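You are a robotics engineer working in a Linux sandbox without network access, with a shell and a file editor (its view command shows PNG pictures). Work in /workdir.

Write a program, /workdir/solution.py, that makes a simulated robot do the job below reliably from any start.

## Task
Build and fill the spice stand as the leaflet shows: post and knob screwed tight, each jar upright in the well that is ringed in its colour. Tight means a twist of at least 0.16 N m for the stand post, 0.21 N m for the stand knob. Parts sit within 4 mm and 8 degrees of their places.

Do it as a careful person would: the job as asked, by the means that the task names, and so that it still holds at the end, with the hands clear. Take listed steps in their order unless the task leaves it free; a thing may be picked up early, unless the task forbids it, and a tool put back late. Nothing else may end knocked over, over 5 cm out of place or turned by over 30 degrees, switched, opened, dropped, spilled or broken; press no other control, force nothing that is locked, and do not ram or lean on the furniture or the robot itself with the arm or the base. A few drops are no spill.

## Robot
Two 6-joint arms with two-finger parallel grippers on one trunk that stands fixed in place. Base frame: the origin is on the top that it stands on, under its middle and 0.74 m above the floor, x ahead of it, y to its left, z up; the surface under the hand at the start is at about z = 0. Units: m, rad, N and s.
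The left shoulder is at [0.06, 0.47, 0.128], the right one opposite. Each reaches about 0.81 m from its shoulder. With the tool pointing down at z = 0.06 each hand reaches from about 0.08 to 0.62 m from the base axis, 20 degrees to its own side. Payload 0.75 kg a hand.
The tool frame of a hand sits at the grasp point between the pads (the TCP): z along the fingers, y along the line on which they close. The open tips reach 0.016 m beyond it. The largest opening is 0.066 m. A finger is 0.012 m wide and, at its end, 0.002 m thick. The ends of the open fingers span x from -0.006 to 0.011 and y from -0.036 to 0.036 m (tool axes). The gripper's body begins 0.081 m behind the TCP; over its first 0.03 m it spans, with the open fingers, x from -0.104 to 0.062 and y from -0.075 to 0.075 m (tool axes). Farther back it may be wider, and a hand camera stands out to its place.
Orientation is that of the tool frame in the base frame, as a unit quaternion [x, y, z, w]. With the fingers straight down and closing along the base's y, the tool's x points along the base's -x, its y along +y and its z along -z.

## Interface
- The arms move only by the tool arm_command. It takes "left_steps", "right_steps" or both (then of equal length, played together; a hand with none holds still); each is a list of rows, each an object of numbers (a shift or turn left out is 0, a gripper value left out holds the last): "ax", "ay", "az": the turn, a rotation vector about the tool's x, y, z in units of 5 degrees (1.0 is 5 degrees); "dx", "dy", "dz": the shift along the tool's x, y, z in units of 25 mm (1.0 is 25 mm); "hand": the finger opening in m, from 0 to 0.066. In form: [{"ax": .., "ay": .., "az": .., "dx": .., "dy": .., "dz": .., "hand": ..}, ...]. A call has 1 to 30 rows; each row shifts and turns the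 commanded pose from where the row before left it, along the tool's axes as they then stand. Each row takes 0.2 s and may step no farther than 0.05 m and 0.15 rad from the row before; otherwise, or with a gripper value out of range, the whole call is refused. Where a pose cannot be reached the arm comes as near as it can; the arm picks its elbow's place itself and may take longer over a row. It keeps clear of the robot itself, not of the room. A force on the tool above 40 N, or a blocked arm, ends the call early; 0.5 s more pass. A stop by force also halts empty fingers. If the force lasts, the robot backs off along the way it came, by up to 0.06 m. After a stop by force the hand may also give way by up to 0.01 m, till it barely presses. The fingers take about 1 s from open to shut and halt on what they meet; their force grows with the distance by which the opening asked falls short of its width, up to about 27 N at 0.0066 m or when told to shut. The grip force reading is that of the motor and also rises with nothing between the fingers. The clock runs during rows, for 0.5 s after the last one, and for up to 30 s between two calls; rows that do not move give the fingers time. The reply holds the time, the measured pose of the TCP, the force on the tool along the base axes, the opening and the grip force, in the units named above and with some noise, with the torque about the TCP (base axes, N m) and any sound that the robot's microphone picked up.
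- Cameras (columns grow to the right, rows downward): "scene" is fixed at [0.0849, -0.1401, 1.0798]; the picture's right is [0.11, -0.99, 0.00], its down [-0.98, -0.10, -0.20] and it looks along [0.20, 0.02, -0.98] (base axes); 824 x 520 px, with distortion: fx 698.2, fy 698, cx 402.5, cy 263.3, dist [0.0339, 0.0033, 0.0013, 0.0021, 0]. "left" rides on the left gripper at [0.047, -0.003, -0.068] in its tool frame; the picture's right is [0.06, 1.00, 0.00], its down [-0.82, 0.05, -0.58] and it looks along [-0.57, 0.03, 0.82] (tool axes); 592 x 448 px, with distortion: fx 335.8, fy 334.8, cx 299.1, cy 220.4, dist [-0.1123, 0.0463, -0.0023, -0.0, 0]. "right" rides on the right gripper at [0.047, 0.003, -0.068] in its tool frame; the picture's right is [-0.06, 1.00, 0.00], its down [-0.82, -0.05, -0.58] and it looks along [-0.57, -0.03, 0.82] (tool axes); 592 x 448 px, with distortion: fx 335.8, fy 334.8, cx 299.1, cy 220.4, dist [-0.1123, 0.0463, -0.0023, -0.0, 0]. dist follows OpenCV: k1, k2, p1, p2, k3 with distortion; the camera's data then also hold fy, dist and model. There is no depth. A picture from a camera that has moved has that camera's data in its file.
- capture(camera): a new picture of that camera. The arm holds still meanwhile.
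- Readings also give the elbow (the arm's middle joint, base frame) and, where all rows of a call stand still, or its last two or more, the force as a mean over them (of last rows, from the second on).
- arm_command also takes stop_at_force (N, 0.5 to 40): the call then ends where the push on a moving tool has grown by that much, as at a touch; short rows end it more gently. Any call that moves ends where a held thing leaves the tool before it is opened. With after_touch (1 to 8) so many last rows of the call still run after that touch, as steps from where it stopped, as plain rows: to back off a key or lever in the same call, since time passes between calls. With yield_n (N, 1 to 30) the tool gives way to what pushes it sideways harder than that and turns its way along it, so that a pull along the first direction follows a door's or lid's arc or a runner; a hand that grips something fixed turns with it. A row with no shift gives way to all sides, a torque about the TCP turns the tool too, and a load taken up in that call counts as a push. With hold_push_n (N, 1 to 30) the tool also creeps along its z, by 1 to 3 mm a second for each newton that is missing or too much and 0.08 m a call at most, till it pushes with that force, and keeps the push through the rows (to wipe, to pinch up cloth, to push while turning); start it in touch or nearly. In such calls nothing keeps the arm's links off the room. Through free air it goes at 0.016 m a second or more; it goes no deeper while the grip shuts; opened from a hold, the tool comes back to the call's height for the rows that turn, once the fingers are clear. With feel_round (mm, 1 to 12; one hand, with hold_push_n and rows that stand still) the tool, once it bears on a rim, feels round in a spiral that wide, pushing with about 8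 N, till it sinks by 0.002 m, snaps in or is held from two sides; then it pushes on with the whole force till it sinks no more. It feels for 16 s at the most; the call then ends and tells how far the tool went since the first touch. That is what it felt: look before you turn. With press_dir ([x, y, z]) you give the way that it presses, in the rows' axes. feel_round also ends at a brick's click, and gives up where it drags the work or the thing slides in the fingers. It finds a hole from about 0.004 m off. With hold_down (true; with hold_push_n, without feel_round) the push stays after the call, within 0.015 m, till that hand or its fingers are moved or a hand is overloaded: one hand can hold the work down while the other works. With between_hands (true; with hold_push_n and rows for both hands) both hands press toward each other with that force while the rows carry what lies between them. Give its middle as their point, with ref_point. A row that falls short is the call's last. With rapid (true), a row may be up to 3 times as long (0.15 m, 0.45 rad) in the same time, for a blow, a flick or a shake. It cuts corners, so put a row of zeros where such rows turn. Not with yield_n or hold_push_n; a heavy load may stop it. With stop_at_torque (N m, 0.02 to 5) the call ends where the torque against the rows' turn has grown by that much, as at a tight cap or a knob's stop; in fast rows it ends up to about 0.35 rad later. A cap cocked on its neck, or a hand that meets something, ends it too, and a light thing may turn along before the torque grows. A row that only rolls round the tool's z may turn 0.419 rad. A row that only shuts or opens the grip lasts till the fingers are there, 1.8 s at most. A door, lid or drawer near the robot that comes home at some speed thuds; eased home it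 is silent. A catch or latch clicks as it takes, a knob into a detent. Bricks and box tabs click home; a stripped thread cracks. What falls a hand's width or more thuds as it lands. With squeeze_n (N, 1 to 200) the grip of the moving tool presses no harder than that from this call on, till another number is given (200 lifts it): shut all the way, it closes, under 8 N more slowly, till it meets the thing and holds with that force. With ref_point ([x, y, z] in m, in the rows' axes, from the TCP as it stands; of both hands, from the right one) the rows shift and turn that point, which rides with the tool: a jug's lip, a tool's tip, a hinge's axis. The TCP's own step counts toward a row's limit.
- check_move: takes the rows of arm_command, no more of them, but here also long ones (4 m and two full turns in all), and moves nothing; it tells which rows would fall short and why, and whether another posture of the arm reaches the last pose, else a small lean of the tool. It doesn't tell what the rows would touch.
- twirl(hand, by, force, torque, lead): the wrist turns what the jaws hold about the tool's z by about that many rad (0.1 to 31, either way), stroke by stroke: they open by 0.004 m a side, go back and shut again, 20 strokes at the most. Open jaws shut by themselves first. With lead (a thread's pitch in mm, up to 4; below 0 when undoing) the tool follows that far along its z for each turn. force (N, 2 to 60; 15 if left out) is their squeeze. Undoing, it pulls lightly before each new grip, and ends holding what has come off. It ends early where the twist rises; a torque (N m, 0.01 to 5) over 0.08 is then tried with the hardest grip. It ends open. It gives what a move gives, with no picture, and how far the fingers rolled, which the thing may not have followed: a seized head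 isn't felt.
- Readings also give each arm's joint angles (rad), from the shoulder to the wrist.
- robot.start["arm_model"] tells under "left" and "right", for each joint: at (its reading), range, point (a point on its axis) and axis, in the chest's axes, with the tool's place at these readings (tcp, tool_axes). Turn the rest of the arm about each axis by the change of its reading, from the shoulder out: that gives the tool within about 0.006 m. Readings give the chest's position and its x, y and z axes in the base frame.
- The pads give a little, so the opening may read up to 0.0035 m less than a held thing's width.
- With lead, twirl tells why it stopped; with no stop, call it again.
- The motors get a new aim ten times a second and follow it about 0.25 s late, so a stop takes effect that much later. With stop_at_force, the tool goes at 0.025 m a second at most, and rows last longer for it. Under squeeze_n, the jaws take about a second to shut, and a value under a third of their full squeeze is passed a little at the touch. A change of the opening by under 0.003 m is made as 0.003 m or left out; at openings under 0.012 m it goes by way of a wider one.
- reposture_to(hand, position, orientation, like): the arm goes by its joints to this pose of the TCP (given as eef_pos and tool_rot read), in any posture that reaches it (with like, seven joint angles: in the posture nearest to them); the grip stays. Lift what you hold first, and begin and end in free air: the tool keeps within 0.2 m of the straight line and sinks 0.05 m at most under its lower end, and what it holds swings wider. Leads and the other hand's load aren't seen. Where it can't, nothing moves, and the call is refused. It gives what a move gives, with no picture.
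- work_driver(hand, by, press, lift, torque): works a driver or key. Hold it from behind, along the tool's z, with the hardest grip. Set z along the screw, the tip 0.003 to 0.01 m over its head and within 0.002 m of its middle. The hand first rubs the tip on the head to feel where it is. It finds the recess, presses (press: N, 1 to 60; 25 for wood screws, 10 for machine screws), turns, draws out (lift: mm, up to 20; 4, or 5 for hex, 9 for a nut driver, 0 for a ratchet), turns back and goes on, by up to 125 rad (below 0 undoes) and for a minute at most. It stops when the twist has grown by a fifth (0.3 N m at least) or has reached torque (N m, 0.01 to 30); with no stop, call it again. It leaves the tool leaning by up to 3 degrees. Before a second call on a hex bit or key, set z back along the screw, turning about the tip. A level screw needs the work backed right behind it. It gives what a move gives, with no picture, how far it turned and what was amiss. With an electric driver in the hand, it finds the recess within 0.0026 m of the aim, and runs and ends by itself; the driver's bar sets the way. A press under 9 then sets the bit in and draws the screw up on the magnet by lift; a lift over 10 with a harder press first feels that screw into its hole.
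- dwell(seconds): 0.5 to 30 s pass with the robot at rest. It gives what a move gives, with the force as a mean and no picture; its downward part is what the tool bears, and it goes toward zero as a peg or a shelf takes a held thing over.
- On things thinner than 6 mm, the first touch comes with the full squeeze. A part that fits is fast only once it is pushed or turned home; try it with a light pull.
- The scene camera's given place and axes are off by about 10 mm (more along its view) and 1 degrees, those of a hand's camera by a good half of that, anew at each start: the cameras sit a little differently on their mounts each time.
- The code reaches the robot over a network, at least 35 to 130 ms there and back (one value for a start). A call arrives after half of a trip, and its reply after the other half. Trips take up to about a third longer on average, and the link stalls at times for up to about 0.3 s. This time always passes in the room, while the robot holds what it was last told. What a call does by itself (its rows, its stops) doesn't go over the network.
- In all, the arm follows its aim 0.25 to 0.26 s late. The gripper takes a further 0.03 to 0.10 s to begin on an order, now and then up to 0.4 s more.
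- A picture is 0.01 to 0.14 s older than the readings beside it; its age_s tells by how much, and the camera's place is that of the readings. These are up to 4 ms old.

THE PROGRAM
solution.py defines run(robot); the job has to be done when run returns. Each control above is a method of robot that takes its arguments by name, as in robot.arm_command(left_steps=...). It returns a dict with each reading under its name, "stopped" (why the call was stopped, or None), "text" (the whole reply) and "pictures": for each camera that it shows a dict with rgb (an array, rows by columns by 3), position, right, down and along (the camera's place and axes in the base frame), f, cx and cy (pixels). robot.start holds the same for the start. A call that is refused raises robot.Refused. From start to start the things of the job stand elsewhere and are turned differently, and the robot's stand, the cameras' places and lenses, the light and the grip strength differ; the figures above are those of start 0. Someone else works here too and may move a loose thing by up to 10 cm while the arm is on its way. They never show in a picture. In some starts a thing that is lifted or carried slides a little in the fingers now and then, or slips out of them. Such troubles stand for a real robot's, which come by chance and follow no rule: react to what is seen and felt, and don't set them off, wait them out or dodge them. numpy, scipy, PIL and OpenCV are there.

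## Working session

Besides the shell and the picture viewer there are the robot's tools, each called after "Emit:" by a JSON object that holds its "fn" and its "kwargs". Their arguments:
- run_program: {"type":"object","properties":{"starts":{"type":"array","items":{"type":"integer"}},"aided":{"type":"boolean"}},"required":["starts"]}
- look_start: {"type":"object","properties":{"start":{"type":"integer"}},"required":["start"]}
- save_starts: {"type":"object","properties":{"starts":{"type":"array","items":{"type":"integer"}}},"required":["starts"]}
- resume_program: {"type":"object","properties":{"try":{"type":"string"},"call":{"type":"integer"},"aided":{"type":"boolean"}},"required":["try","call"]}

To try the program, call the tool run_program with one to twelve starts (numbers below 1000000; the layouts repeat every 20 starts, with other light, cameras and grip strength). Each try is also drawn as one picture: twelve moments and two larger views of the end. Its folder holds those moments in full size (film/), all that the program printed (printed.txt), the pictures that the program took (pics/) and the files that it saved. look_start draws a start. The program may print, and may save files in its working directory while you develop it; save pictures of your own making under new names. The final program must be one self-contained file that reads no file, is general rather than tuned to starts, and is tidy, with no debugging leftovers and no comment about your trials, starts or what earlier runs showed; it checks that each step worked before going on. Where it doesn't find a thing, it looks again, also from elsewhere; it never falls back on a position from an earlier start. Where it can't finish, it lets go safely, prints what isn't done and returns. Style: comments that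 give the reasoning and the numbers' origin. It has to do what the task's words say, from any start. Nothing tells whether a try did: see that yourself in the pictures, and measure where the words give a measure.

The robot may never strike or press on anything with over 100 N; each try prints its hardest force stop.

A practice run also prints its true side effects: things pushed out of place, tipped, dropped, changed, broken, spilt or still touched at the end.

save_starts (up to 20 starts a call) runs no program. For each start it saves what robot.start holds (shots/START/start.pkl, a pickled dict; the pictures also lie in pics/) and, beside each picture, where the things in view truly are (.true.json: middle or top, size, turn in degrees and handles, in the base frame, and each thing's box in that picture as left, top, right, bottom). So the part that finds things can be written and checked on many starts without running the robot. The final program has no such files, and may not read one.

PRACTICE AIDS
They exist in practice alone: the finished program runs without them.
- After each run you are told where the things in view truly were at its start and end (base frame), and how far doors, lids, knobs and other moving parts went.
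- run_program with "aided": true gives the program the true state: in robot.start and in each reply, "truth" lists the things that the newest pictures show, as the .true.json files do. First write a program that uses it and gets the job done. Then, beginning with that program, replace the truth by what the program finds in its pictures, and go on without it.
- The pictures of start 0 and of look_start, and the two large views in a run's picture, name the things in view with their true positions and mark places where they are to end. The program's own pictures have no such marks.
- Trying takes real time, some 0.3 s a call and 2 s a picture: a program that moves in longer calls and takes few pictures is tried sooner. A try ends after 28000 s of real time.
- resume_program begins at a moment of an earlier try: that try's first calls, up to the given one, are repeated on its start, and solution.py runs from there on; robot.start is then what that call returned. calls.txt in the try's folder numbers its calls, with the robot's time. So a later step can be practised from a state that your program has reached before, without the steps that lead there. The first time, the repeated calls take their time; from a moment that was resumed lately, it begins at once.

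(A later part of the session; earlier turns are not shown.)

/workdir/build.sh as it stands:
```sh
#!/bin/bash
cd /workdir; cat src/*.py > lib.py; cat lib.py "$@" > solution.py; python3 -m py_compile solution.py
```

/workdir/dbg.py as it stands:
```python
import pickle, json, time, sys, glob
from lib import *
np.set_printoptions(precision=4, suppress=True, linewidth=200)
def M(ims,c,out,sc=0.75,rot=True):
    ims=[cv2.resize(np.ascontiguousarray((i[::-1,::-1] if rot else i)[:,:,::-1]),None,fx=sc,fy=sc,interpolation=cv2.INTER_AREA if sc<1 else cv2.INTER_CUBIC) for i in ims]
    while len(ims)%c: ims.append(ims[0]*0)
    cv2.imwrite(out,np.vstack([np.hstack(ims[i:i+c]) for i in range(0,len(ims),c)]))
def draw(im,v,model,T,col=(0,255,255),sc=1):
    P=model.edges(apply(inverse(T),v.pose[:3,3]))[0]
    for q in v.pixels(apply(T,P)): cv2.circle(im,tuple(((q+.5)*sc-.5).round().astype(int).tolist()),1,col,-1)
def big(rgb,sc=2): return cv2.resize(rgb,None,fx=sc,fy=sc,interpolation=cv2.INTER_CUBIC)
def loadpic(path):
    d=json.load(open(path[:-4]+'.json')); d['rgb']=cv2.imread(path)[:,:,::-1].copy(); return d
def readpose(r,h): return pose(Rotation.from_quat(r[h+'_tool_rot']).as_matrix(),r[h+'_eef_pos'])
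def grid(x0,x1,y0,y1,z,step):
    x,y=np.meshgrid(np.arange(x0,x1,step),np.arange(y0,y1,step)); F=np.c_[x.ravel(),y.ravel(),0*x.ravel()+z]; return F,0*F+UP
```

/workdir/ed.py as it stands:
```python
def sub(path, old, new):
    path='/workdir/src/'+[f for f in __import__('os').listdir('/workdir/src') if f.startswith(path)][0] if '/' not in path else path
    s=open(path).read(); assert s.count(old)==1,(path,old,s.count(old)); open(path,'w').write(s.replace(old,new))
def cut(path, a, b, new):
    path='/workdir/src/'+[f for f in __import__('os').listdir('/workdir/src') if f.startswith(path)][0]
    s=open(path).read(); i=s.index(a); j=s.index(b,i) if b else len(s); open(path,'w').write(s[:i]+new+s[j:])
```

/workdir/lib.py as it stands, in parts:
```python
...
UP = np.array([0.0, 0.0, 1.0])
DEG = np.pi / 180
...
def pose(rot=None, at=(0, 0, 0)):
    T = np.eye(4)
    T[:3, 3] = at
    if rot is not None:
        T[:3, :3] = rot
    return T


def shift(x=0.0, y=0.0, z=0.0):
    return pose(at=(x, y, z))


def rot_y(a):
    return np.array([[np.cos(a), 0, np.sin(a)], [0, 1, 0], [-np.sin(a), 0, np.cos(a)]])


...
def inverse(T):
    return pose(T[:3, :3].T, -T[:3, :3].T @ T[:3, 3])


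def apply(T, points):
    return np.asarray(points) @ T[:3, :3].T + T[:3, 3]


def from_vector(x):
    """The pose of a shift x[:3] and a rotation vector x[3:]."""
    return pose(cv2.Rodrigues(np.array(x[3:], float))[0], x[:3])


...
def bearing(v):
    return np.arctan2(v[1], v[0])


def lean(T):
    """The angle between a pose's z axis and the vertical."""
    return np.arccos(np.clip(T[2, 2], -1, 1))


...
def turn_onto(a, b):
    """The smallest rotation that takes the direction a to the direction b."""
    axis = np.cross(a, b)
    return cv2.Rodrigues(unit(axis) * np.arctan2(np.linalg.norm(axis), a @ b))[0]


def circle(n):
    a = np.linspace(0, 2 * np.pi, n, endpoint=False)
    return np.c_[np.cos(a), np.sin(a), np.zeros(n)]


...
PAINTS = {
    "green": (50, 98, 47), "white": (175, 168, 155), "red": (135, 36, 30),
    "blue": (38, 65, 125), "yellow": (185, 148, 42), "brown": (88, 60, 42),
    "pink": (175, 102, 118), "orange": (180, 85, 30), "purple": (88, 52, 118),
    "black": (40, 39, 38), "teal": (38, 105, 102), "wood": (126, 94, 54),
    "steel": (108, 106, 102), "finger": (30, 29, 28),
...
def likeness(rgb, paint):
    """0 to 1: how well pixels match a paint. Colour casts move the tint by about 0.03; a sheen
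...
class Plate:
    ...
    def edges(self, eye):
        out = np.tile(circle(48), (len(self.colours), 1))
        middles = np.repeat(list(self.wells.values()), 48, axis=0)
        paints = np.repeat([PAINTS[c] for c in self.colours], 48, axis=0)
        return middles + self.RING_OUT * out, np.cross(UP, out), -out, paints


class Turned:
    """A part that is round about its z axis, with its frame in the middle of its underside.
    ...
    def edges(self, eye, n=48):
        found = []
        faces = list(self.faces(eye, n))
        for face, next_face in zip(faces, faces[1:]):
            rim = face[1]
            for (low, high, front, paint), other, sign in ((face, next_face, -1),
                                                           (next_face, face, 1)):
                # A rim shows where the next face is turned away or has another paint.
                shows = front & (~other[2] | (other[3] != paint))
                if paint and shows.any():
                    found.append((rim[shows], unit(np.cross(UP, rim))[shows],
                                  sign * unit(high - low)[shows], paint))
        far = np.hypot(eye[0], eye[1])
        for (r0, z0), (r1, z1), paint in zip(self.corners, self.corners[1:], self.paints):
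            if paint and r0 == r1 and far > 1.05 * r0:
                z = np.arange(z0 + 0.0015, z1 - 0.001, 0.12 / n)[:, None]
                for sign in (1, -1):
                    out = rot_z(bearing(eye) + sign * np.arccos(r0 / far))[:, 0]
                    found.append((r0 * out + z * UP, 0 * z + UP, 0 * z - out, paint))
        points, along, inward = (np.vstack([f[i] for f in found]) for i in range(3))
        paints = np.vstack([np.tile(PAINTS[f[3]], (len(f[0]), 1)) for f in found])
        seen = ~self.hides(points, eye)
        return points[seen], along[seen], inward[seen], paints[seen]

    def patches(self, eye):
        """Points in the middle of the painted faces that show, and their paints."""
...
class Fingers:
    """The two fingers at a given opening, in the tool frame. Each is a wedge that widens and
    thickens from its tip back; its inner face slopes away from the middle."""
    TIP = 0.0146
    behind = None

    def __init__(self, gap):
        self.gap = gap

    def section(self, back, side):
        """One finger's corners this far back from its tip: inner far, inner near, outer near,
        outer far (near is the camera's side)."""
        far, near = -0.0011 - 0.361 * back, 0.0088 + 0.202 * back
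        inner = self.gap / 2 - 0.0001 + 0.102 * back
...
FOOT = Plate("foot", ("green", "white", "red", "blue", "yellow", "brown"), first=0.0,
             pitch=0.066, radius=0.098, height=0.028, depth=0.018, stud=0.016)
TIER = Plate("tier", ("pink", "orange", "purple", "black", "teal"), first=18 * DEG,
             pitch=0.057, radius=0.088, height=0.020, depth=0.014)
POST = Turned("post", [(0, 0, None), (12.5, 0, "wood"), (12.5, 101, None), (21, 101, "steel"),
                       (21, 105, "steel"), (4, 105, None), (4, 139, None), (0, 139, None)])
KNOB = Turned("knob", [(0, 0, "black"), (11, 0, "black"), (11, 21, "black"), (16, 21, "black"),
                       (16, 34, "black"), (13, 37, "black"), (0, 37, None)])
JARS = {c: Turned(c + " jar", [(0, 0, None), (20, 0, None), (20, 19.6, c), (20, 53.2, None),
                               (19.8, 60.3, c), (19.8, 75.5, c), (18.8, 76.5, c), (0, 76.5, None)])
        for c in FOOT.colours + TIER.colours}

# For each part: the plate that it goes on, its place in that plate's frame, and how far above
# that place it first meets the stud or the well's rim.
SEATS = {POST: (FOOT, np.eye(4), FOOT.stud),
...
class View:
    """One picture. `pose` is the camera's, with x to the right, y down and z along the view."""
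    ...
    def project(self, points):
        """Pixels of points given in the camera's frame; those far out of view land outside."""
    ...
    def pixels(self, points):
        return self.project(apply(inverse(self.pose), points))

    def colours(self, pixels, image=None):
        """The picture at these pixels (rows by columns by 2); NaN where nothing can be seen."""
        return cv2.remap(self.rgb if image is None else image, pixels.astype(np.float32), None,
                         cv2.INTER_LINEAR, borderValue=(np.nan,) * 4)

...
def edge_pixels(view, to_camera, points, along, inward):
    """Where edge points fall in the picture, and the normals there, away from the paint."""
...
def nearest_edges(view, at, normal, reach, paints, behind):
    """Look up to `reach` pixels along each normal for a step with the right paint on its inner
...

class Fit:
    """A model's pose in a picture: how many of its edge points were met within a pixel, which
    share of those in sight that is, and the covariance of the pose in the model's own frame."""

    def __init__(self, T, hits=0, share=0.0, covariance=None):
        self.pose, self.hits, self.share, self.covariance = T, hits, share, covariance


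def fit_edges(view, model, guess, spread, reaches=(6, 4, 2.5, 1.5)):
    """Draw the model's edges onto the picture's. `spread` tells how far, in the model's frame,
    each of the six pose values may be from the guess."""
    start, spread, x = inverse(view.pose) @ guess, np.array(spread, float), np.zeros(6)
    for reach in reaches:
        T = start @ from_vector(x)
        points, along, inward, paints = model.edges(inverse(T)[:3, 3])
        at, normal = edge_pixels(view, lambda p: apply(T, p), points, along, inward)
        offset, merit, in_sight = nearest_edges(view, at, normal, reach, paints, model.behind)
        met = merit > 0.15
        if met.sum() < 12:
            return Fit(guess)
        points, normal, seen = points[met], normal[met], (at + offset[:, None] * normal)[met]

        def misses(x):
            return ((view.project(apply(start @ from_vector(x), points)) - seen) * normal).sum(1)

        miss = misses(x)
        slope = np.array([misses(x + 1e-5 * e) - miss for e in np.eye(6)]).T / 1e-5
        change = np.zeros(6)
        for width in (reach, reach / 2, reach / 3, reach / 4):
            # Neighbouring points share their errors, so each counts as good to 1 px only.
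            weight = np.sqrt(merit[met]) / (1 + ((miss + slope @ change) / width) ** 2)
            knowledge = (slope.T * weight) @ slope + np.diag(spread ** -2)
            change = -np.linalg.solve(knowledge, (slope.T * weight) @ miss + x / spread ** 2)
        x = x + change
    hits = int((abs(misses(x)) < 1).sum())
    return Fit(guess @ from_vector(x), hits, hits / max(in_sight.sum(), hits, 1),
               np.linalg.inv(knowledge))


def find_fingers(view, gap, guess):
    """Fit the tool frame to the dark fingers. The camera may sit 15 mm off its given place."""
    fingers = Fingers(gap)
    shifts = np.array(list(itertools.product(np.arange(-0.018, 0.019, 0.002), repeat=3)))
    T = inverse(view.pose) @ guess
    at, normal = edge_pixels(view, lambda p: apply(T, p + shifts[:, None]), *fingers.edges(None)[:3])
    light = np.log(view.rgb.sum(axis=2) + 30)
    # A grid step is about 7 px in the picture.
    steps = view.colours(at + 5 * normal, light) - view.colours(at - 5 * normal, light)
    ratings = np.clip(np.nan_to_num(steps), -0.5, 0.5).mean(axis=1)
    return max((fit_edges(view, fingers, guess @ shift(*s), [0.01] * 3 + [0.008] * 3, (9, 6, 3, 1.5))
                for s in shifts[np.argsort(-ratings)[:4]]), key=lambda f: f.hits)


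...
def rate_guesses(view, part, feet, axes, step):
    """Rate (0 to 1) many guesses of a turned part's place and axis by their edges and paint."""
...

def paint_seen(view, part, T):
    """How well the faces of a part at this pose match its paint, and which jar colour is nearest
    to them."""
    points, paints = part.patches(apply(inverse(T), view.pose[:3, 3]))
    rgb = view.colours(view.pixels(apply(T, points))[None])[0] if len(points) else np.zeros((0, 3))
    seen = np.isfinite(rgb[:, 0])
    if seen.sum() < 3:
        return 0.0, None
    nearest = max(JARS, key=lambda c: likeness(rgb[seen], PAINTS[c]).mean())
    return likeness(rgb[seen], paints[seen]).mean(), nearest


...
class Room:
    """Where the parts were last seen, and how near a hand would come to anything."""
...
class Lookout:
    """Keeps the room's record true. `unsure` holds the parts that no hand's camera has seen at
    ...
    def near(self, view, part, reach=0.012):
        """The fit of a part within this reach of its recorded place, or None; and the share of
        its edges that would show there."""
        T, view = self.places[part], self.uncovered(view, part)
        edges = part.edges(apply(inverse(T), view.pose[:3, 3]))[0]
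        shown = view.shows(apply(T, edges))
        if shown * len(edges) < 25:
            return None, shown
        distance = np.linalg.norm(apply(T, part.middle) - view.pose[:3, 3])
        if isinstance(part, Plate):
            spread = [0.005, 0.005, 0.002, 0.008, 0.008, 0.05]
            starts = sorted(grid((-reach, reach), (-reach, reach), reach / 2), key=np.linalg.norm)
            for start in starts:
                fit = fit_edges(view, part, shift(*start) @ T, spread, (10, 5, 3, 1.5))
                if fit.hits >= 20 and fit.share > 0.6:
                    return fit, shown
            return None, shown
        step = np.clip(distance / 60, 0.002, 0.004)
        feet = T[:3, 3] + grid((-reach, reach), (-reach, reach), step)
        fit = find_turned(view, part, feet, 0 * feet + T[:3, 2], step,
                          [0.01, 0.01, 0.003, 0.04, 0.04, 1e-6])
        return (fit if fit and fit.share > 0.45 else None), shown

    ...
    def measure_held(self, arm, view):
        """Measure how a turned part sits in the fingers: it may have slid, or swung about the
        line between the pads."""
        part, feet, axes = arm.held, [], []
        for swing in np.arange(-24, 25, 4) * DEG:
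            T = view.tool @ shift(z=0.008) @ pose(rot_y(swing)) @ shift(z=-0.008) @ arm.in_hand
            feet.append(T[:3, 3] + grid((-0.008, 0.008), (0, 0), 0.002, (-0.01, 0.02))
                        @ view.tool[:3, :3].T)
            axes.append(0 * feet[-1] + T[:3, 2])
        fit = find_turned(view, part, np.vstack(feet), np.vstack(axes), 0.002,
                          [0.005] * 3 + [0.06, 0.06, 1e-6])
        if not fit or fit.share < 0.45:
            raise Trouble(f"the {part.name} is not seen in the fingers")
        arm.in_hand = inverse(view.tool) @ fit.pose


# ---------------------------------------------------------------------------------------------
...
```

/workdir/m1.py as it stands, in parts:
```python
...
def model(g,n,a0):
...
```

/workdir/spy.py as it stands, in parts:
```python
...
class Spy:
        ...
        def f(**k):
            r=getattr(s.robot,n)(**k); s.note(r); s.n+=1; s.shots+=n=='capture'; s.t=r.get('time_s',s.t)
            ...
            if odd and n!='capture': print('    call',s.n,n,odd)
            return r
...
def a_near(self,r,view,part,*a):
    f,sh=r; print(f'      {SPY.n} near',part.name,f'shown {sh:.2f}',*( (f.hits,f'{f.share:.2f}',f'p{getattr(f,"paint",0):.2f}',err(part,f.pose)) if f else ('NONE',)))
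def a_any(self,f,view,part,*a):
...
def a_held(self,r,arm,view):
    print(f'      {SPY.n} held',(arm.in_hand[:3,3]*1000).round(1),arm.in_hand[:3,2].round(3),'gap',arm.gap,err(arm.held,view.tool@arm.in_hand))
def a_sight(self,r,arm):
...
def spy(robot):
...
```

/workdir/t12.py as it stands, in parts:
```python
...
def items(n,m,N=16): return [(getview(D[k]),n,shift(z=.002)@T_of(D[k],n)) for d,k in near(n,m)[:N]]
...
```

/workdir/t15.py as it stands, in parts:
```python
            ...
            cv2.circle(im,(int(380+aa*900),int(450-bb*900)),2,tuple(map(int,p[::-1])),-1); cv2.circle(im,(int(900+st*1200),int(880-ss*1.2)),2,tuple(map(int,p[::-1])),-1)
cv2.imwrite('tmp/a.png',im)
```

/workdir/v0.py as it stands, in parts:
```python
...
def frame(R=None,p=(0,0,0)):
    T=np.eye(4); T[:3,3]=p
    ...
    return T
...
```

```bash
cd /workdir && cat > dump.py <<'EOF'
from dbg import *
PARTS={p.name:p for p in [FOOT,TIER,POST,KNOB,*JARS.values()]}
def load(run):
    out={}; f=open(f'runs/{run}/views.pkl','rb'); pics=[p for p in sorted(glob.glob(f'runs/{run}/pics/*.png'),key=lambda p:int(p.split('/')[-1].split('_')[0])) if '/000_' not in p]
    while True:
        try: d=pickle.load(f)
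        except Exception: break
        if d['shot']<=len(pics): d['path']=pics[d['shot']-1]; out[d['n']]=d
    return out
def view(d):
    v=View(loadpic(d['path'])); v.pose=d['pose']; v.tool=d['tool']; v.raw=loadpic(d['path'])['rgb']
    v.rgb[np.unpackbits(d['mask'])[:v.rgb[...,0].size].reshape(v.rgb.shape[:2])>0]=np.nan; return v
def world(d):
    class A: pass
    room=Room([]); room.places.update({PARTS[n]:T.copy() for n,T in d['places'].items()}); room.stand={PARTS[n] for n in d['stand']}
    a=A(); a.held=PARTS.get(d['held']); a.in_hand=d['in_hand']; a.tool=lambda: d['tool']; a.gap=d['gap']
    return Lookout(None,room,[a]),a
def tr(d,part):
    key=part.name.split()[0]
    c=[t for k,t in d['truth'].items() if key in k.split() and 'tray' not in k and (k.endswith('jar') or k.endswith(key))]
    return c[0] if c else None
def over(v,part,T,im=None,sc=1):
    im=v.raw.copy() if im is None else im
    if sc!=1 and im.shape==v.raw.shape: im=big(im,sc)
    points,along,inward,paints=part.edges(apply(inverse(T),v.pose[:3,3])); C=inverse(v.pose)@T
    at,n=edge_pixels(v,lambda p:apply(C,p),points,along,inward); off,mer,ins=nearest_edges(v,at,n,1.5,paints,part.behind)
    for q,o,m,i in zip(at,off,mer,ins): cv2.circle(im,tuple(((q+.5)*sc-.5).round().astype(int).tolist()),2,(0,255,255) if m>.15 and abs(o)<1 else (255,0,0) if i else (255,255,0),-1)
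    return im
EOF
python3 - <<'EOF'
from dump import *
D=load('012_start4'); K=sorted(D); ims=[]
for n in (122,124,139,208,214,K[-1]):
    d=D[n]; v=view(d); nx=D[K[min(K.index(n)+1,len(K)-1)]]
    ims.append(over(v,PARTS[d['held']],d['tool']@(nx['in_hand'])))
M(ims,3,'tmp/a.png',0.9,True)
EOF
grep -A14 "put_jar" runs/012_start7/log.txt | grep -E "put_jar|held|sight" | cut -c1-150; tail -n 30 runs/012_start7/log.txt | grep -E "held|sight|Trouble|call" | cut -c1-150
```

```text
[96 t178 cpu20] put_jar right
      99 held [31.7 -0.4 57.3] [-0.496  0.012 -0.868] gap 0.0389 err [-1 -3  1] tilt 0.9/1
    99 sight off [-2.6  1.1 45.7] 0.8 deg F [3.5, 4.8, -1.8]
      108 held [31.7 -0.4 57.3] [-0.496  0.012 -0.868] gap 0.0389 err [-1 -4  0] tilt 0.1/0
    108 sight off [ 0.1 -0.4 23.6] 0.1 deg F [4.6, 4.2, -1.0]
      110 held [33.  -0.1 56.5] [-0.518  0.008 -0.856] gap 0.0389 err [-2 -4  0] tilt 1.1/1
    110 sight off [-0.7 -0.5  0.3] 1.1 deg F [0.6, -0.4, 4.4]
[123 t216 cpu25] put_jar right
      125 held [14.3 -0.3 61. ] [-0.179  0.012 -0.984] gap 0.0389 err [-1 -1  0] tilt 0.7/1
    125 sight off [-1.4 -0.7 45.6] 0.7 deg F [3.2, 6.9, -0.4]
      134 held [14.3 -0.3 61. ] [-0.179  0.013 -0.984] gap 0.0389 err [-1 -1  0] tilt 0.4/0
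    134 sight off [ 0.2  0.8 23.5] 0.3 deg F [-3.1, -5.8, -2.3]
      136 held [15.7 -0.4 60.7] [-0.207  0.013 -0.978] gap 0.0389 err [-1 -2  0] tilt 1.6/2
    136 sight off [-0.9  0.7 14.9] 1.6 deg F [-0.7, -1.7, -1.3]
      140 held [15.8 -0.1 61.2] [-0.208  0.008 -0.978] gap 0.0389 err [ 0 -1  1] tilt 0.4/1
    140 sight off [-1.8 -0.2 50.1] 0.4 deg F [3.4, 4.3, 0.3]
      147 held [15.8 -0.2 61.2] [-0.208  0.009 -0.978] gap 0.0389 err [-1 -1  1] tilt 0.2/0
[182 t289 cpu28] put_jar left
      185 held [41.4 -0.3 53.4] [-0.644  0.003 -0.765] gap 0.0389 err [ 1 -2 -1] tilt 0.4/0
    185 sight off [ 0.2  1.7 44.7] 0.4 deg F [-9.2, 13.4, -3.4]
      190 held [41.5 -0.2 53.4] [-0.643  0.    -0.766] gap 0.0389 err [ 0 -3  0] tilt 0.3/0
    190 sight off [ 1.2  0.  23.7] 0.3 deg F [-2.1, 4.3, -0.2]
      200 held [41.5 -0.2 53.3] [-0.644  0.001 -0.765] gap 0.0389 err [ 1 -2 -1] tilt 0.5/1
    200 sight off [ 2.6 -2.8 24.6] 0.5 deg F [-8.8, 11.9, -1.3]
      210 held [41.5 -0.2 53.4] [-0.644  0.002 -0.765] gap 0.0389 err [ 1 -2  0] tilt 0.2/0
    210 sight off [-0.6 -1.6 24.5] 0.2 deg F [2.4, -0.6, 0.6]
      215 held [41.5 -0.2 53.3] [-0.645  0.001 -0.764] gap 0.0389 err [ 1 -2  0] tilt 0.2/0
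    self.put_jar(move[1])
  File "solution.py", line 1431, in put_jar
      233 held [45.  -0.3 50. ] [-0.705  0.005 -0.709] gap 0.0389 err [ 1 -2 -1] tilt 0.1/0
    233 sight off [-0.8 -0.8 23.8] 0.1 deg F [-1.0, 3.1, -4.4]
      235 held [46.8 -0.4 48. ] [-0.737  0.006 -0.676] gap 0.0389 err [ 1 -2 -1] tilt 1.3/1
    235 sight off [ 0.4 -0.8 14.5] 1.3 deg F [-0.5, 1.2, 11.5]
      238 held [47.  -0.4 47.7] [-0.74   0.005 -0.673] gap 0.0389 err [ 1 -2 -1] tilt 0.6/1
    238 sight off [ 0.   0.4 44.4] 0.6 deg F [9.1, -12.2, -0.4]
      248 held [47.  -0.4 47.8] [-0.74   0.005 -0.673] gap 0.0389 err [ 1 -3  0] tilt 0.6/1
    248 sight off [-1.6  0.4 20.5] 0.6 deg F [1.1, -1.3, 1.3]
      250 held [47.  -0.4 47.8] [-0.74   0.005 -0.673] gap 0.0389 err [ 1 -2 -1] tilt 0.2/0
    250 sight off [-0.4 -0.5 22.6] 0.2 deg F [9.0, -12.3, -1.3]
      252 held [48.5 -0.3 46. ] [-0.766  0.004 -0.643] gap 0.0389 err [ 1 -2 -1] tilt 1.8/2
    252 sight off [-0.4  0.7  5.6] 1.8 deg F [-3.7, 9.9, 9.9]
Traceback (most recent call last):
<run_path>.Trouble: the white jar doesn't go into its well
```

View /workdir/tmp/a.png

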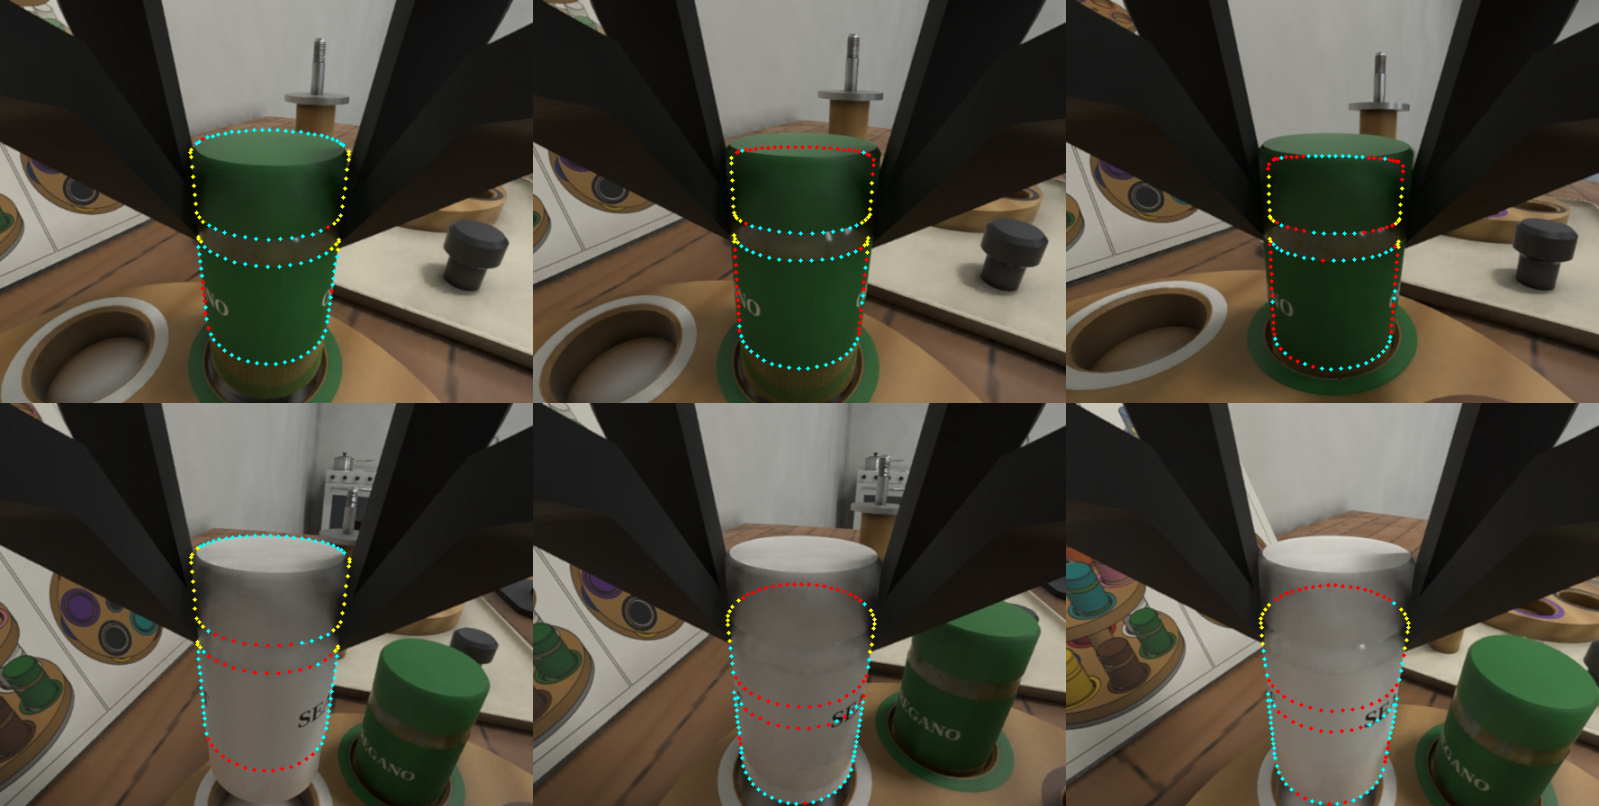

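```bash
cd /workdir && python3 - <<'EOF'
from dump import *
ims=[]
for run,n in (('012_start4',122),('012_start4',208),('012_start4',168),('012_start7',108),('012_start7',190),('012_start4',200)):
    D=load(run); K=sorted(D); d=D[n]; v=view(d); nx=D[K[min(K.index(n)+1,len(K)-1)]]
    T=d['tool']@nx['in_hand'] if d['held'] else nx['places']['white jar']
    sc=3; im=big(np.clip(v.raw*1.5,0,255).astype(np.uint8),sc); e=apply(inverse(T),v.pose[:3,3]); b=bearing(e)
    for r,z,c in ((18.8,76.5,(255,0,0)),(19.8,75.5,(0,255,255)),(20,0,(255,0,0)),(18,3,(0,255,255))):
        for a in np.arange(-1.5,1.6,0.3):
            q=v.pixels(apply(T,np.array([r*np.cos(b+a),r*np.sin(b+a),z])/1000)); cv2.circle(im,tuple(((q+.5)*sc-.5).round().astype(int).tolist()),2,c,-1)
    u=int(v.pixels(apply(T,[0,0,0.05]))[0]); ims.append(im[0:350*sc,(u-105)*sc:(u+105)*sc])
M(ims,3,'tmp/a.png',0.75,True)
EOF
```

```text
(no output)
```

View /workdir/tmp/a.png

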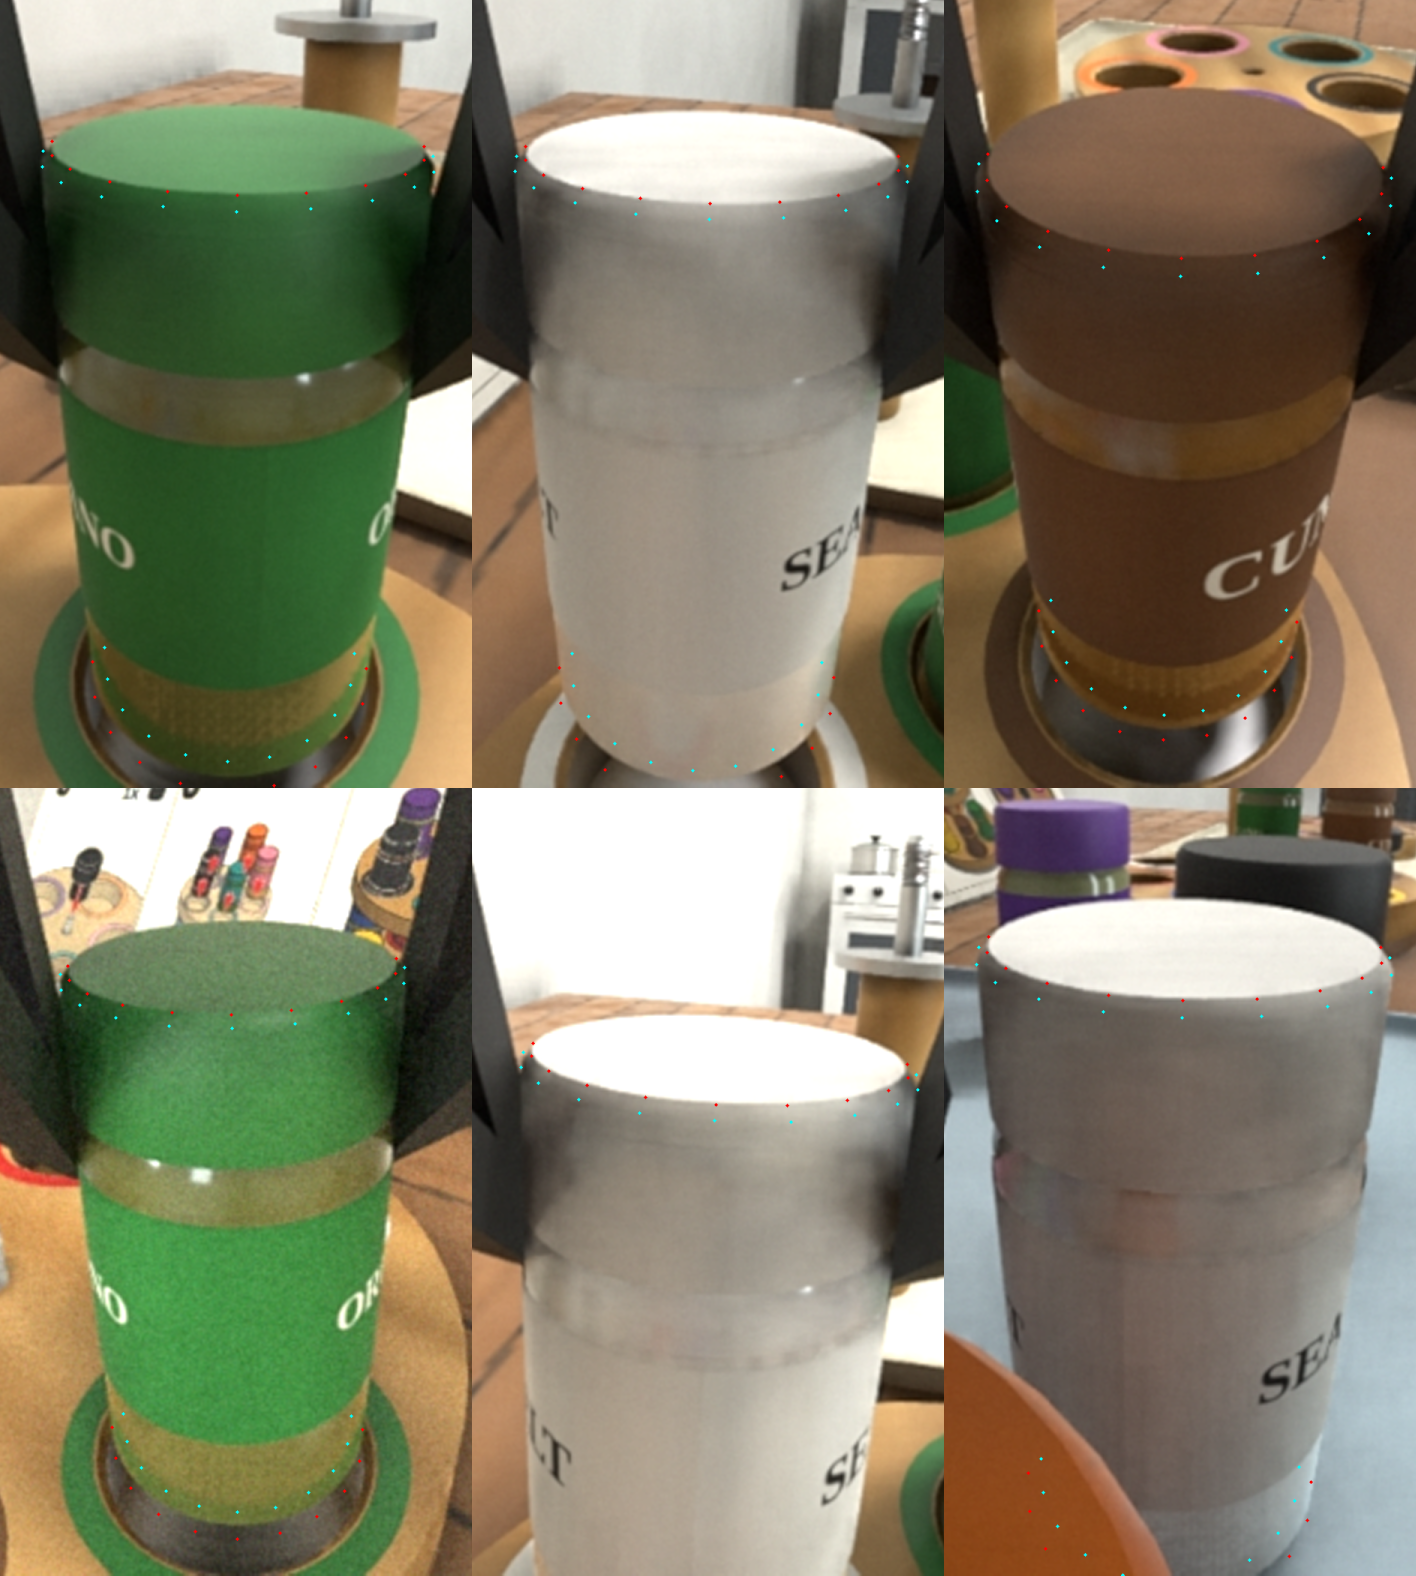

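```bash
cd /workdir && python3 - <<'EOF'
from ed import *
sub('b','''                # A rim shows where the next face is turned away or has another paint.
                shows = front & (~other[2] | (other[3] != paint))
''','''                # A rim shows where the next face is turned away or has another paint, and all
                # round a level face, which takes the light differently.
                shows = front & (~other[2] | (other[3] != paint) | (low[0, 2] == high[0, 2]))
''')
cut('b','JARS = {c: Turned','\n# For each part','''

def spice_jar(colour):
    # From the bottom up: glass, label, glass, lid. The salt looks the same as its label.
    glass = colour if colour == "white" else None
    return Turned(colour + " jar", [
        (0, 0, None), (17.5, 0, glass), (20, 2.5, glass), (20, 19.6, colour), (20, 53.2, glass),
        (19.8, 60.3, colour), (19.8, 75.5, colour), (18.8, 76.5, colour), (0, 76.5, None)])


JARS = {colour: spice_jar(colour) for colour in FOOT.colours + TIER.colours}
''')
cut('c','class Fit:','def find_fingers','''class Fit:
    """A model's pose in a picture: how many of its edge points in sight were met and missed,
    and the covariance of the pose in the model's own frame."""

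    def __init__(self, T, hits=0, misses=1000, covariance=None):
        self.pose, self.hits, self.covariance = T, hits, covariance
        self.share, self.score = hits / (hits + misses), hits - misses


def fit_edges(view, model, guess, spread, reaches):
    """Draw the model's edges onto the picture's, looking this many pixels far in each round.
    `spread` tells how far each of the six pose values may be from the guess, in the model's
    frame."""
    start, spread, x = inverse(view.pose) @ guess, np.array(spread, float), np.zeros(6)
    # An edge is met within a pixel or, from close by, within the models' accuracy of 0.35 mm.
    close = max(1.0, 0.00035 * view.lens["f"] / np.linalg.norm(apply(start, model.middle)))
    for reach in np.maximum(reaches, 1.5 * close):
        T = start @ from_vector(x)
        points, along, inward, paints = model.edges(inverse(T)[:3, 3])
        at, normal = edge_pixels(view, lambda p: apply(T, p), points, along, inward)
        offset, merit, in_sight = nearest_edges(view, at, normal, np.round(2 * reach) / 2,
                                                paints, model.behind)
        met = merit > 0.15
        if met.sum() < 12:
            return Fit(guess)
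        points, normal, seen = points[met], normal[met], (at + offset[:, None] * normal)[met]

        def misses(x):
            return ((view.project(apply(start @ from_vector(x), points)) - seen) * normal).sum(1)

        miss = misses(x)
        slope = np.array([misses(x + 1e-5 * e) - miss for e in np.eye(6)]).T / 1e-5
        change = np.zeros(6)
        for width in (reach, reach / 2, reach / 3, reach / 4):
            # Neighbouring points share their errors, so each counts as good to 1 px only.
            weight = np.sqrt(merit[met]) / (1 + ((miss + slope @ change) / width) ** 2)
            knowledge = (slope.T * weight) @ slope + np.diag(spread ** -2)
            change = -np.linalg.solve(knowledge, (slope.T * weight) @ miss + x / spread ** 2)
        x = x + change
    hits = int((abs(misses(x)) < close).sum())
    return Fit(guess @ from_vector(x), hits, max(in_sight.sum() - hits, 1),
               np.linalg.inv(knowledge))


''')
sub('b','''    TIP = 0.0146
    behind = None
''','''    TIP = 0.0146
    middle, behind = np.zeros(3), None
''')
cut('c','def paint_seen',None,'''def paint_fits(view, part, T):
    """Whether the faces of a part at this pose show its paint, and no other jar's better."""
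    points, paints = part.patches(apply(inverse(T), view.pose[:3, 3]))
    if len(points) < 3:
        return False
    rgb = view.colours(view.pixels(apply(T, points))[None])[0]
    seen = np.isfinite(rgb[:, 0])
    if seen.sum() < 3:
        return False
    own = likeness(rgb[seen], paints[seen]).mean()
    return own > 0.25 and all(likeness(rgb[seen], PAINTS[c]).mean() < 1.3 * own for c in JARS)


def find_turned(view, part, feet, axes, step, spread, expected=None):
    """The best fit of a turned part from its expected pose and from guesses that lie about
    `step` apart, or None."""
    def guesses():
        if expected is not None:
            yield expected
        ratings = rate_guesses(view, part, feet, axes, step)
        tops = feet + part.height * axes
        for _ in range(5):
            k = ratings.argmax()
            if ratings[k] < 0.15:
                return
            yield pose(turn_onto(UP, axes[k]), feet[k])
            ratings[np.maximum(np.linalg.norm(feet - feet[k], axis=1),
                               np.linalg.norm(tops - tops[k], axis=1)) < 1.6 * step] = 0

    fits = []
    for guess in guesses():
        distance = np.linalg.norm(apply(guess, part.middle) - view.pose[:3, 3])
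        reach = max(3.0, step * view.lens["f"] / distance)
        fit = fit_edges(view, part, guess, spread, (reach, reach / 2 + 1, 3, 2, 1.5))
        if fit.hits >= 25 and paint_fits(view, part, fit.pose):
            fits.append(fit)
            if fit.share > 0.85 and fit.hits > 60:
                break
    return max(fits, key=lambda f: f.score, default=None)


''')
sub('g','[0.01, 0.01, 0.003, 0.04, 0.04, 1e-6])','[0.01, 0.01, 0.003, 0.04, 0.04, 1e-6], T)')
sub('g','[0.005] * 3 + [0.06, 0.06, 1e-6])','[0.005] * 3 + [0.06, 0.06, 1e-6], view.tool @ arm.in_hand)')
sub('g','''        arm.in_hand = inverse(view.tool) @ fit.pose
''','''        arm.in_hand = inverse(view.tool) @ fit.pose
        return fit
''')
sub('/workdir/spy.py','''f'p{getattr(f,"paint",0):.2f}',''','')
sub('/workdir/spy.py',"'gap',arm.gap,","r.hits,f'{r.share:.2f}','gap',arm.gap,")
EOF
./build.sh; cat > t16.py <<'EOF'
from dump import *
rng=np.random.default_rng(0)
def cen(part,T): return apply(T,(0,0,part.height/2))
for run in sys.argv[1:]:
    D=load(run); bad=tot=0; sh=[]
    for n,d in D.items():
        if not d['held'] or d['held']=='tier': continue
        v=view(d); L,a=world(d); part=a.held; t=tr(d,part)
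        # reference: best of several starts
        base=[]
        for m in D.values():
            if m['held']==d['held'] and abs(m['n']-n)<60:
                a.in_hand=m['in_hand']
                try: base.append(L.measure_held(a,v))
                except Trouble: pass
        ref=max(base,key=lambda f:f.score); H=inverse(v.tool)@ref.pose; out=[]; t0=time.time()
        for i in range(6):
            a.in_hand=shift(rng.uniform(-.004,.004),rng.uniform(-.001,.001),rng.uniform(-.015,.005))@shift(z=.008)@pose(rot_y(rng.uniform(-.25,.25)))@shift(z=-.008)@H
            try: f=L.measure_held(a,v); e=np.linalg.norm((f.pose-ref.pose)[:3,3])*1000; out.append(f'{e:.1f}/{f.share:.2f}'); bad+=e>1
            except Trouble: out.append('-'); bad+=1
            tot+=1
        print(n,part.name,ref.hits,f'{ref.share:.2f}',((cen(part,ref.pose)-t['centre'])*1000).round(),f"{lean(ref.pose)/DEG:.1f}/{t['tilt']}",*out,round((time.time()-t0)/6,2))
    print(run,bad,tot)
EOF
python3 t16.py 012_start4 012_start7
```

```text
72 green jar 102 0.90 [ 5. -2. -0.] 1.3/1 0.0/0.90 0.0/0.91 0.0/0.90 0.0/0.91 0.0/0.92 0.0/0.90 0.03
82 green jar 104 0.94 [ 5. -1.  0.] 1.0/1 0.0/0.93 0.0/0.94 0.0/0.92 0.0/0.93 0.0/0.94 0.0/0.94 0.02
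92 green jar 104 0.93 [ 5. -1. -1.] 0.9/1 0.0/0.93 0.0/0.93 0.0/0.93 0.0/0.95 0.0/0.93 0.0/0.93 0.04
102 green jar 106 0.95 [ 5. -2.  0.] 0.5/0 0.0/0.95 0.0/0.95 0.0/0.95 0.0/0.95 0.0/0.95 0.0/0.95 0.03
112 green jar 104 0.93 [ 5. -1. -1.] 0.2/0 0.0/0.92 0.0/0.93 0.0/0.93 0.0/0.93 0.0/0.93 0.0/0.93 0.05
122 green jar 102 0.92 [ 5. -1. -1.] 0.4/0 0.0/0.92 0.0/0.91 0.0/0.93 0.0/0.93 0.0/0.92 0.0/0.92 0.02
124 green jar 101 0.89 [ 4. -2. -0.] 3.3/3 0.0/0.89 0.0/0.89 0.0/0.89 0.0/0.89 0.0/0.89 0.0/0.89 0.08
129 green jar 107 0.95 [ 5. -1. -1.] 3.3/3 0.0/0.94 0.0/0.96 0.0/0.94 0.0/0.95 0.0/0.94 0.0/0.96 0.06
137 green jar 104 0.92 [ 5. -1. -1.] 5.8/6 0.0/0.92 0.0/0.91 0.0/0.91 0.0/0.91 0.0/0.93 0.0/0.91 0.05
139 green jar 102 0.90 [ 5. -1. -0.] 5.6/6 - 0.0/0.89 0.0/0.88 0.0/0.87 0.0/0.88 0.0/0.87 0.07
158 brown jar 105 0.97 [ 6. -1.  0.] 0.6/0 0.0/0.97 0.0/0.97 0.0/0.97 0.0/0.98 0.0/0.97 0.0/0.98 0.05
168 brown jar 104 0.97 [ 6. -0. -0.] 0.2/0 0.0/0.97 0.0/0.97 0.0/0.97 0.0/0.97 0.0/0.97 0.0/0.97 0.06
178 brown jar 105 0.98 [ 5. -1.  0.] 0.3/1 0.0/0.98 0.0/0.98 0.0/0.98 0.0/0.98 0.0/0.98 0.0/0.98 0.07
187 brown jar 104 0.97 [ 6. -1.  0.] 0.2/0 0.0/0.97 0.0/0.97 0.0/0.97 0.0/0.97 0.0/0.96 0.0/0.97 0.06
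189 brown jar 97 0.90 [ 5. -0.  1.] 0.7/0 0.0/0.89 0.0/0.90 0.0/0.90 0.0/0.90 0.0/0.90 0.0/0.90 0.07
208 white jar 96 0.97 [ 6. -2.  0.] 0.6/1 1.1/0.85 0.0/0.97 0.0/0.97 0.0/0.96 0.0/0.97 0.0/0.96 0.06
214 white jar 95 0.96 [ 5. -2.  0.] 0.1/0 0.0/0.96 0.0/0.96 0.0/0.96 0.0/0.96 0.0/0.96 0.0/0.96 0.06
224 white jar 92 0.93 [ 6. -2. -0.] 2.4/2 0.0/0.93 0.0/0.93 0.0/0.94 0.0/0.93 0.0/0.93 0.0/0.93 0.05
234 white jar 88 0.89 [ 5. -2. -0.] 3.6/4 0.0/0.89 0.0/0.89 0.0/0.89 0.0/0.89 0.0/0.90 0.0/0.89 0.06
012_start4 2 114
99 green jar 96 0.85 [-1. -3.  1.] 0.9/1 0.0/0.85 0.0/0.84 0.0/0.86 0.0/0.85 0.0/0.84 0.0/0.86 0.08
108 green jar 101 0.89 [-1. -4.  0.] 0.1/0 0.0/0.88 0.0/0.87 0.0/0.87 0.0/0.87 0.0/0.87 0.0/0.89 0.03
110 green jar 101 0.89 [-2. -4. -0.] 1.2/1 0.0/0.89 0.0/0.89 0.0/0.89 0.0/0.89 0.0/0.89 0.0/0.89 0.05
125 brown jar 97 0.92 [-1. -1.  0.] 0.9/1 0.0/0.90 0.0/0.90 0.0/0.91 0.0/0.92 0.0/0.90 0.0/0.90 0.06
134 brown jar 96 0.91 [-1. -1.  0.] 0.5/0 0.0/0.88 0.0/0.88 0.0/0.87 0.0/0.90 0.0/0.89 0.0/0.90 0.06
136 brown jar 97 0.92 [-1. -2.  0.] 1.9/2 0.0/0.91 0.0/0.91 0.0/0.91 0.0/0.91 0.0/0.91 0.0/0.92 0.06
140 brown jar 102 0.94 [-1. -1.  1.] 0.5/1 0.0/0.94 0.0/0.94 0.0/0.94 0.0/0.94 0.0/0.94 0.0/0.94 0.07
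147 brown jar 104 0.96 [-1. -1.  1.] 0.0/0 0.0/0.95 0.0/0.95 0.0/0.95 0.0/0.95 0.0/0.95 0.0/0.95 0.06
149 brown jar 98 0.91 [-1. -2.  1.] 0.8/0 0.0/0.90 0.0/0.90 0.0/0.90 0.0/0.90 0.0/0.90 0.0/0.90 0.06
166 white jar 82 0.93 [3. 0. 1.] 0.4/0 0.0/0.93 0.0/0.93 0.0/0.93 0.6/0.89 0.0/0.93 0.0/0.93 0.04
185 white jar 78 0.99 [ 2. -3. -1.] 0.6/0 0.0/0.99 0.0/0.99 0.0/0.99 0.0/0.99 0.0/0.99 0.0/0.99 0.06
190 white jar 77 0.99 [ 0. -3. -0.] 0.0/0 0.0/0.99 0.1/0.99 0.0/0.99 0.0/0.99 0.0/0.99 0.0/0.99 0.06
200 white jar 77 0.99 [ 1. -3. -1.] 0.3/1 0.0/0.99 0.0/0.99 0.0/0.99 0.1/0.99 0.0/0.99 0.0/0.99 0.05
210 white jar 76 0.99 [ 1. -3. -0.] 0.2/0 0.1/0.99 0.1/0.99 0.1/0.99 0.1/0.99 0.0/0.99 0.1/0.99 0.06
215 white jar 77 0.99 [ 1. -3. -0.] 0.1/0 0.0/0.99 0.0/0.99 0.0/0.99 0.0/0.99 0.0/0.99 0.0/0.99 0.05
217 white jar 73 0.97 [ 0. -2. -1.] 3.9/4 0.2/0.96 0.2/0.96 0.2/0.96 0.1/0.96 0.1/0.96 0.1/0.96 0.06
221 white jar 72 0.95 [ 1. -2. -1.] 1.0/1 0.0/0.92 0.0/0.95 0.0/0.95 0.0/0.93 0.0/0.93 0.0/0.93 0.06
227 white jar 72 0.95 [ 1. -3. -1.] 0.0/0 0.1/0.93 0.1/0.93 0.0/0.95 0.1/0.97 0.0/0.95 0.0/0.95 0.04
233 white jar 73 0.96 [ 1. -3. -1.] 0.2/0 0.1/0.95 0.1/0.95 0.0/0.96 0.1/0.95 0.1/0.95 0.1/0.95 0.07
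235 white jar 71 0.95 [ 1. -2. -1.] 1.4/1 0.0/0.95 0.0/0.95 0.0/0.95 0.0/0.95 0.0/0.95 0.0/0.95 0.06
238 white jar 69 0.92 [ 1. -2. -1.] 0.7/1 0.0/0.91 0.0/0.91 0.0/0.92 0.0/0.91 0.0/0.91 0.0/0.91 0.05
248 white jar 73 0.97 [ 1. -3. -0.] 0.6/1 0.0/0.97 0.1/0.96 0.0/0.97 0.0/0.97 0.0/0.96 0.0/0.97 0.04
250 white jar 73 0.97 [ 1. -2. -1.] 0.2/0 0.0/0.97 0.0/0.97 0.0/0.97 0.0/0.97 0.0/0.97 0.0/0.95 0.05
252 white jar 71 0.96 [ 1. -2. -1.] 1.8/2 2.1/0.97 0.0/0.96 0.0/0.96 0.0/0.92 0.1/0.95 0.0/0.93 0.06
012_start7 1 144
```

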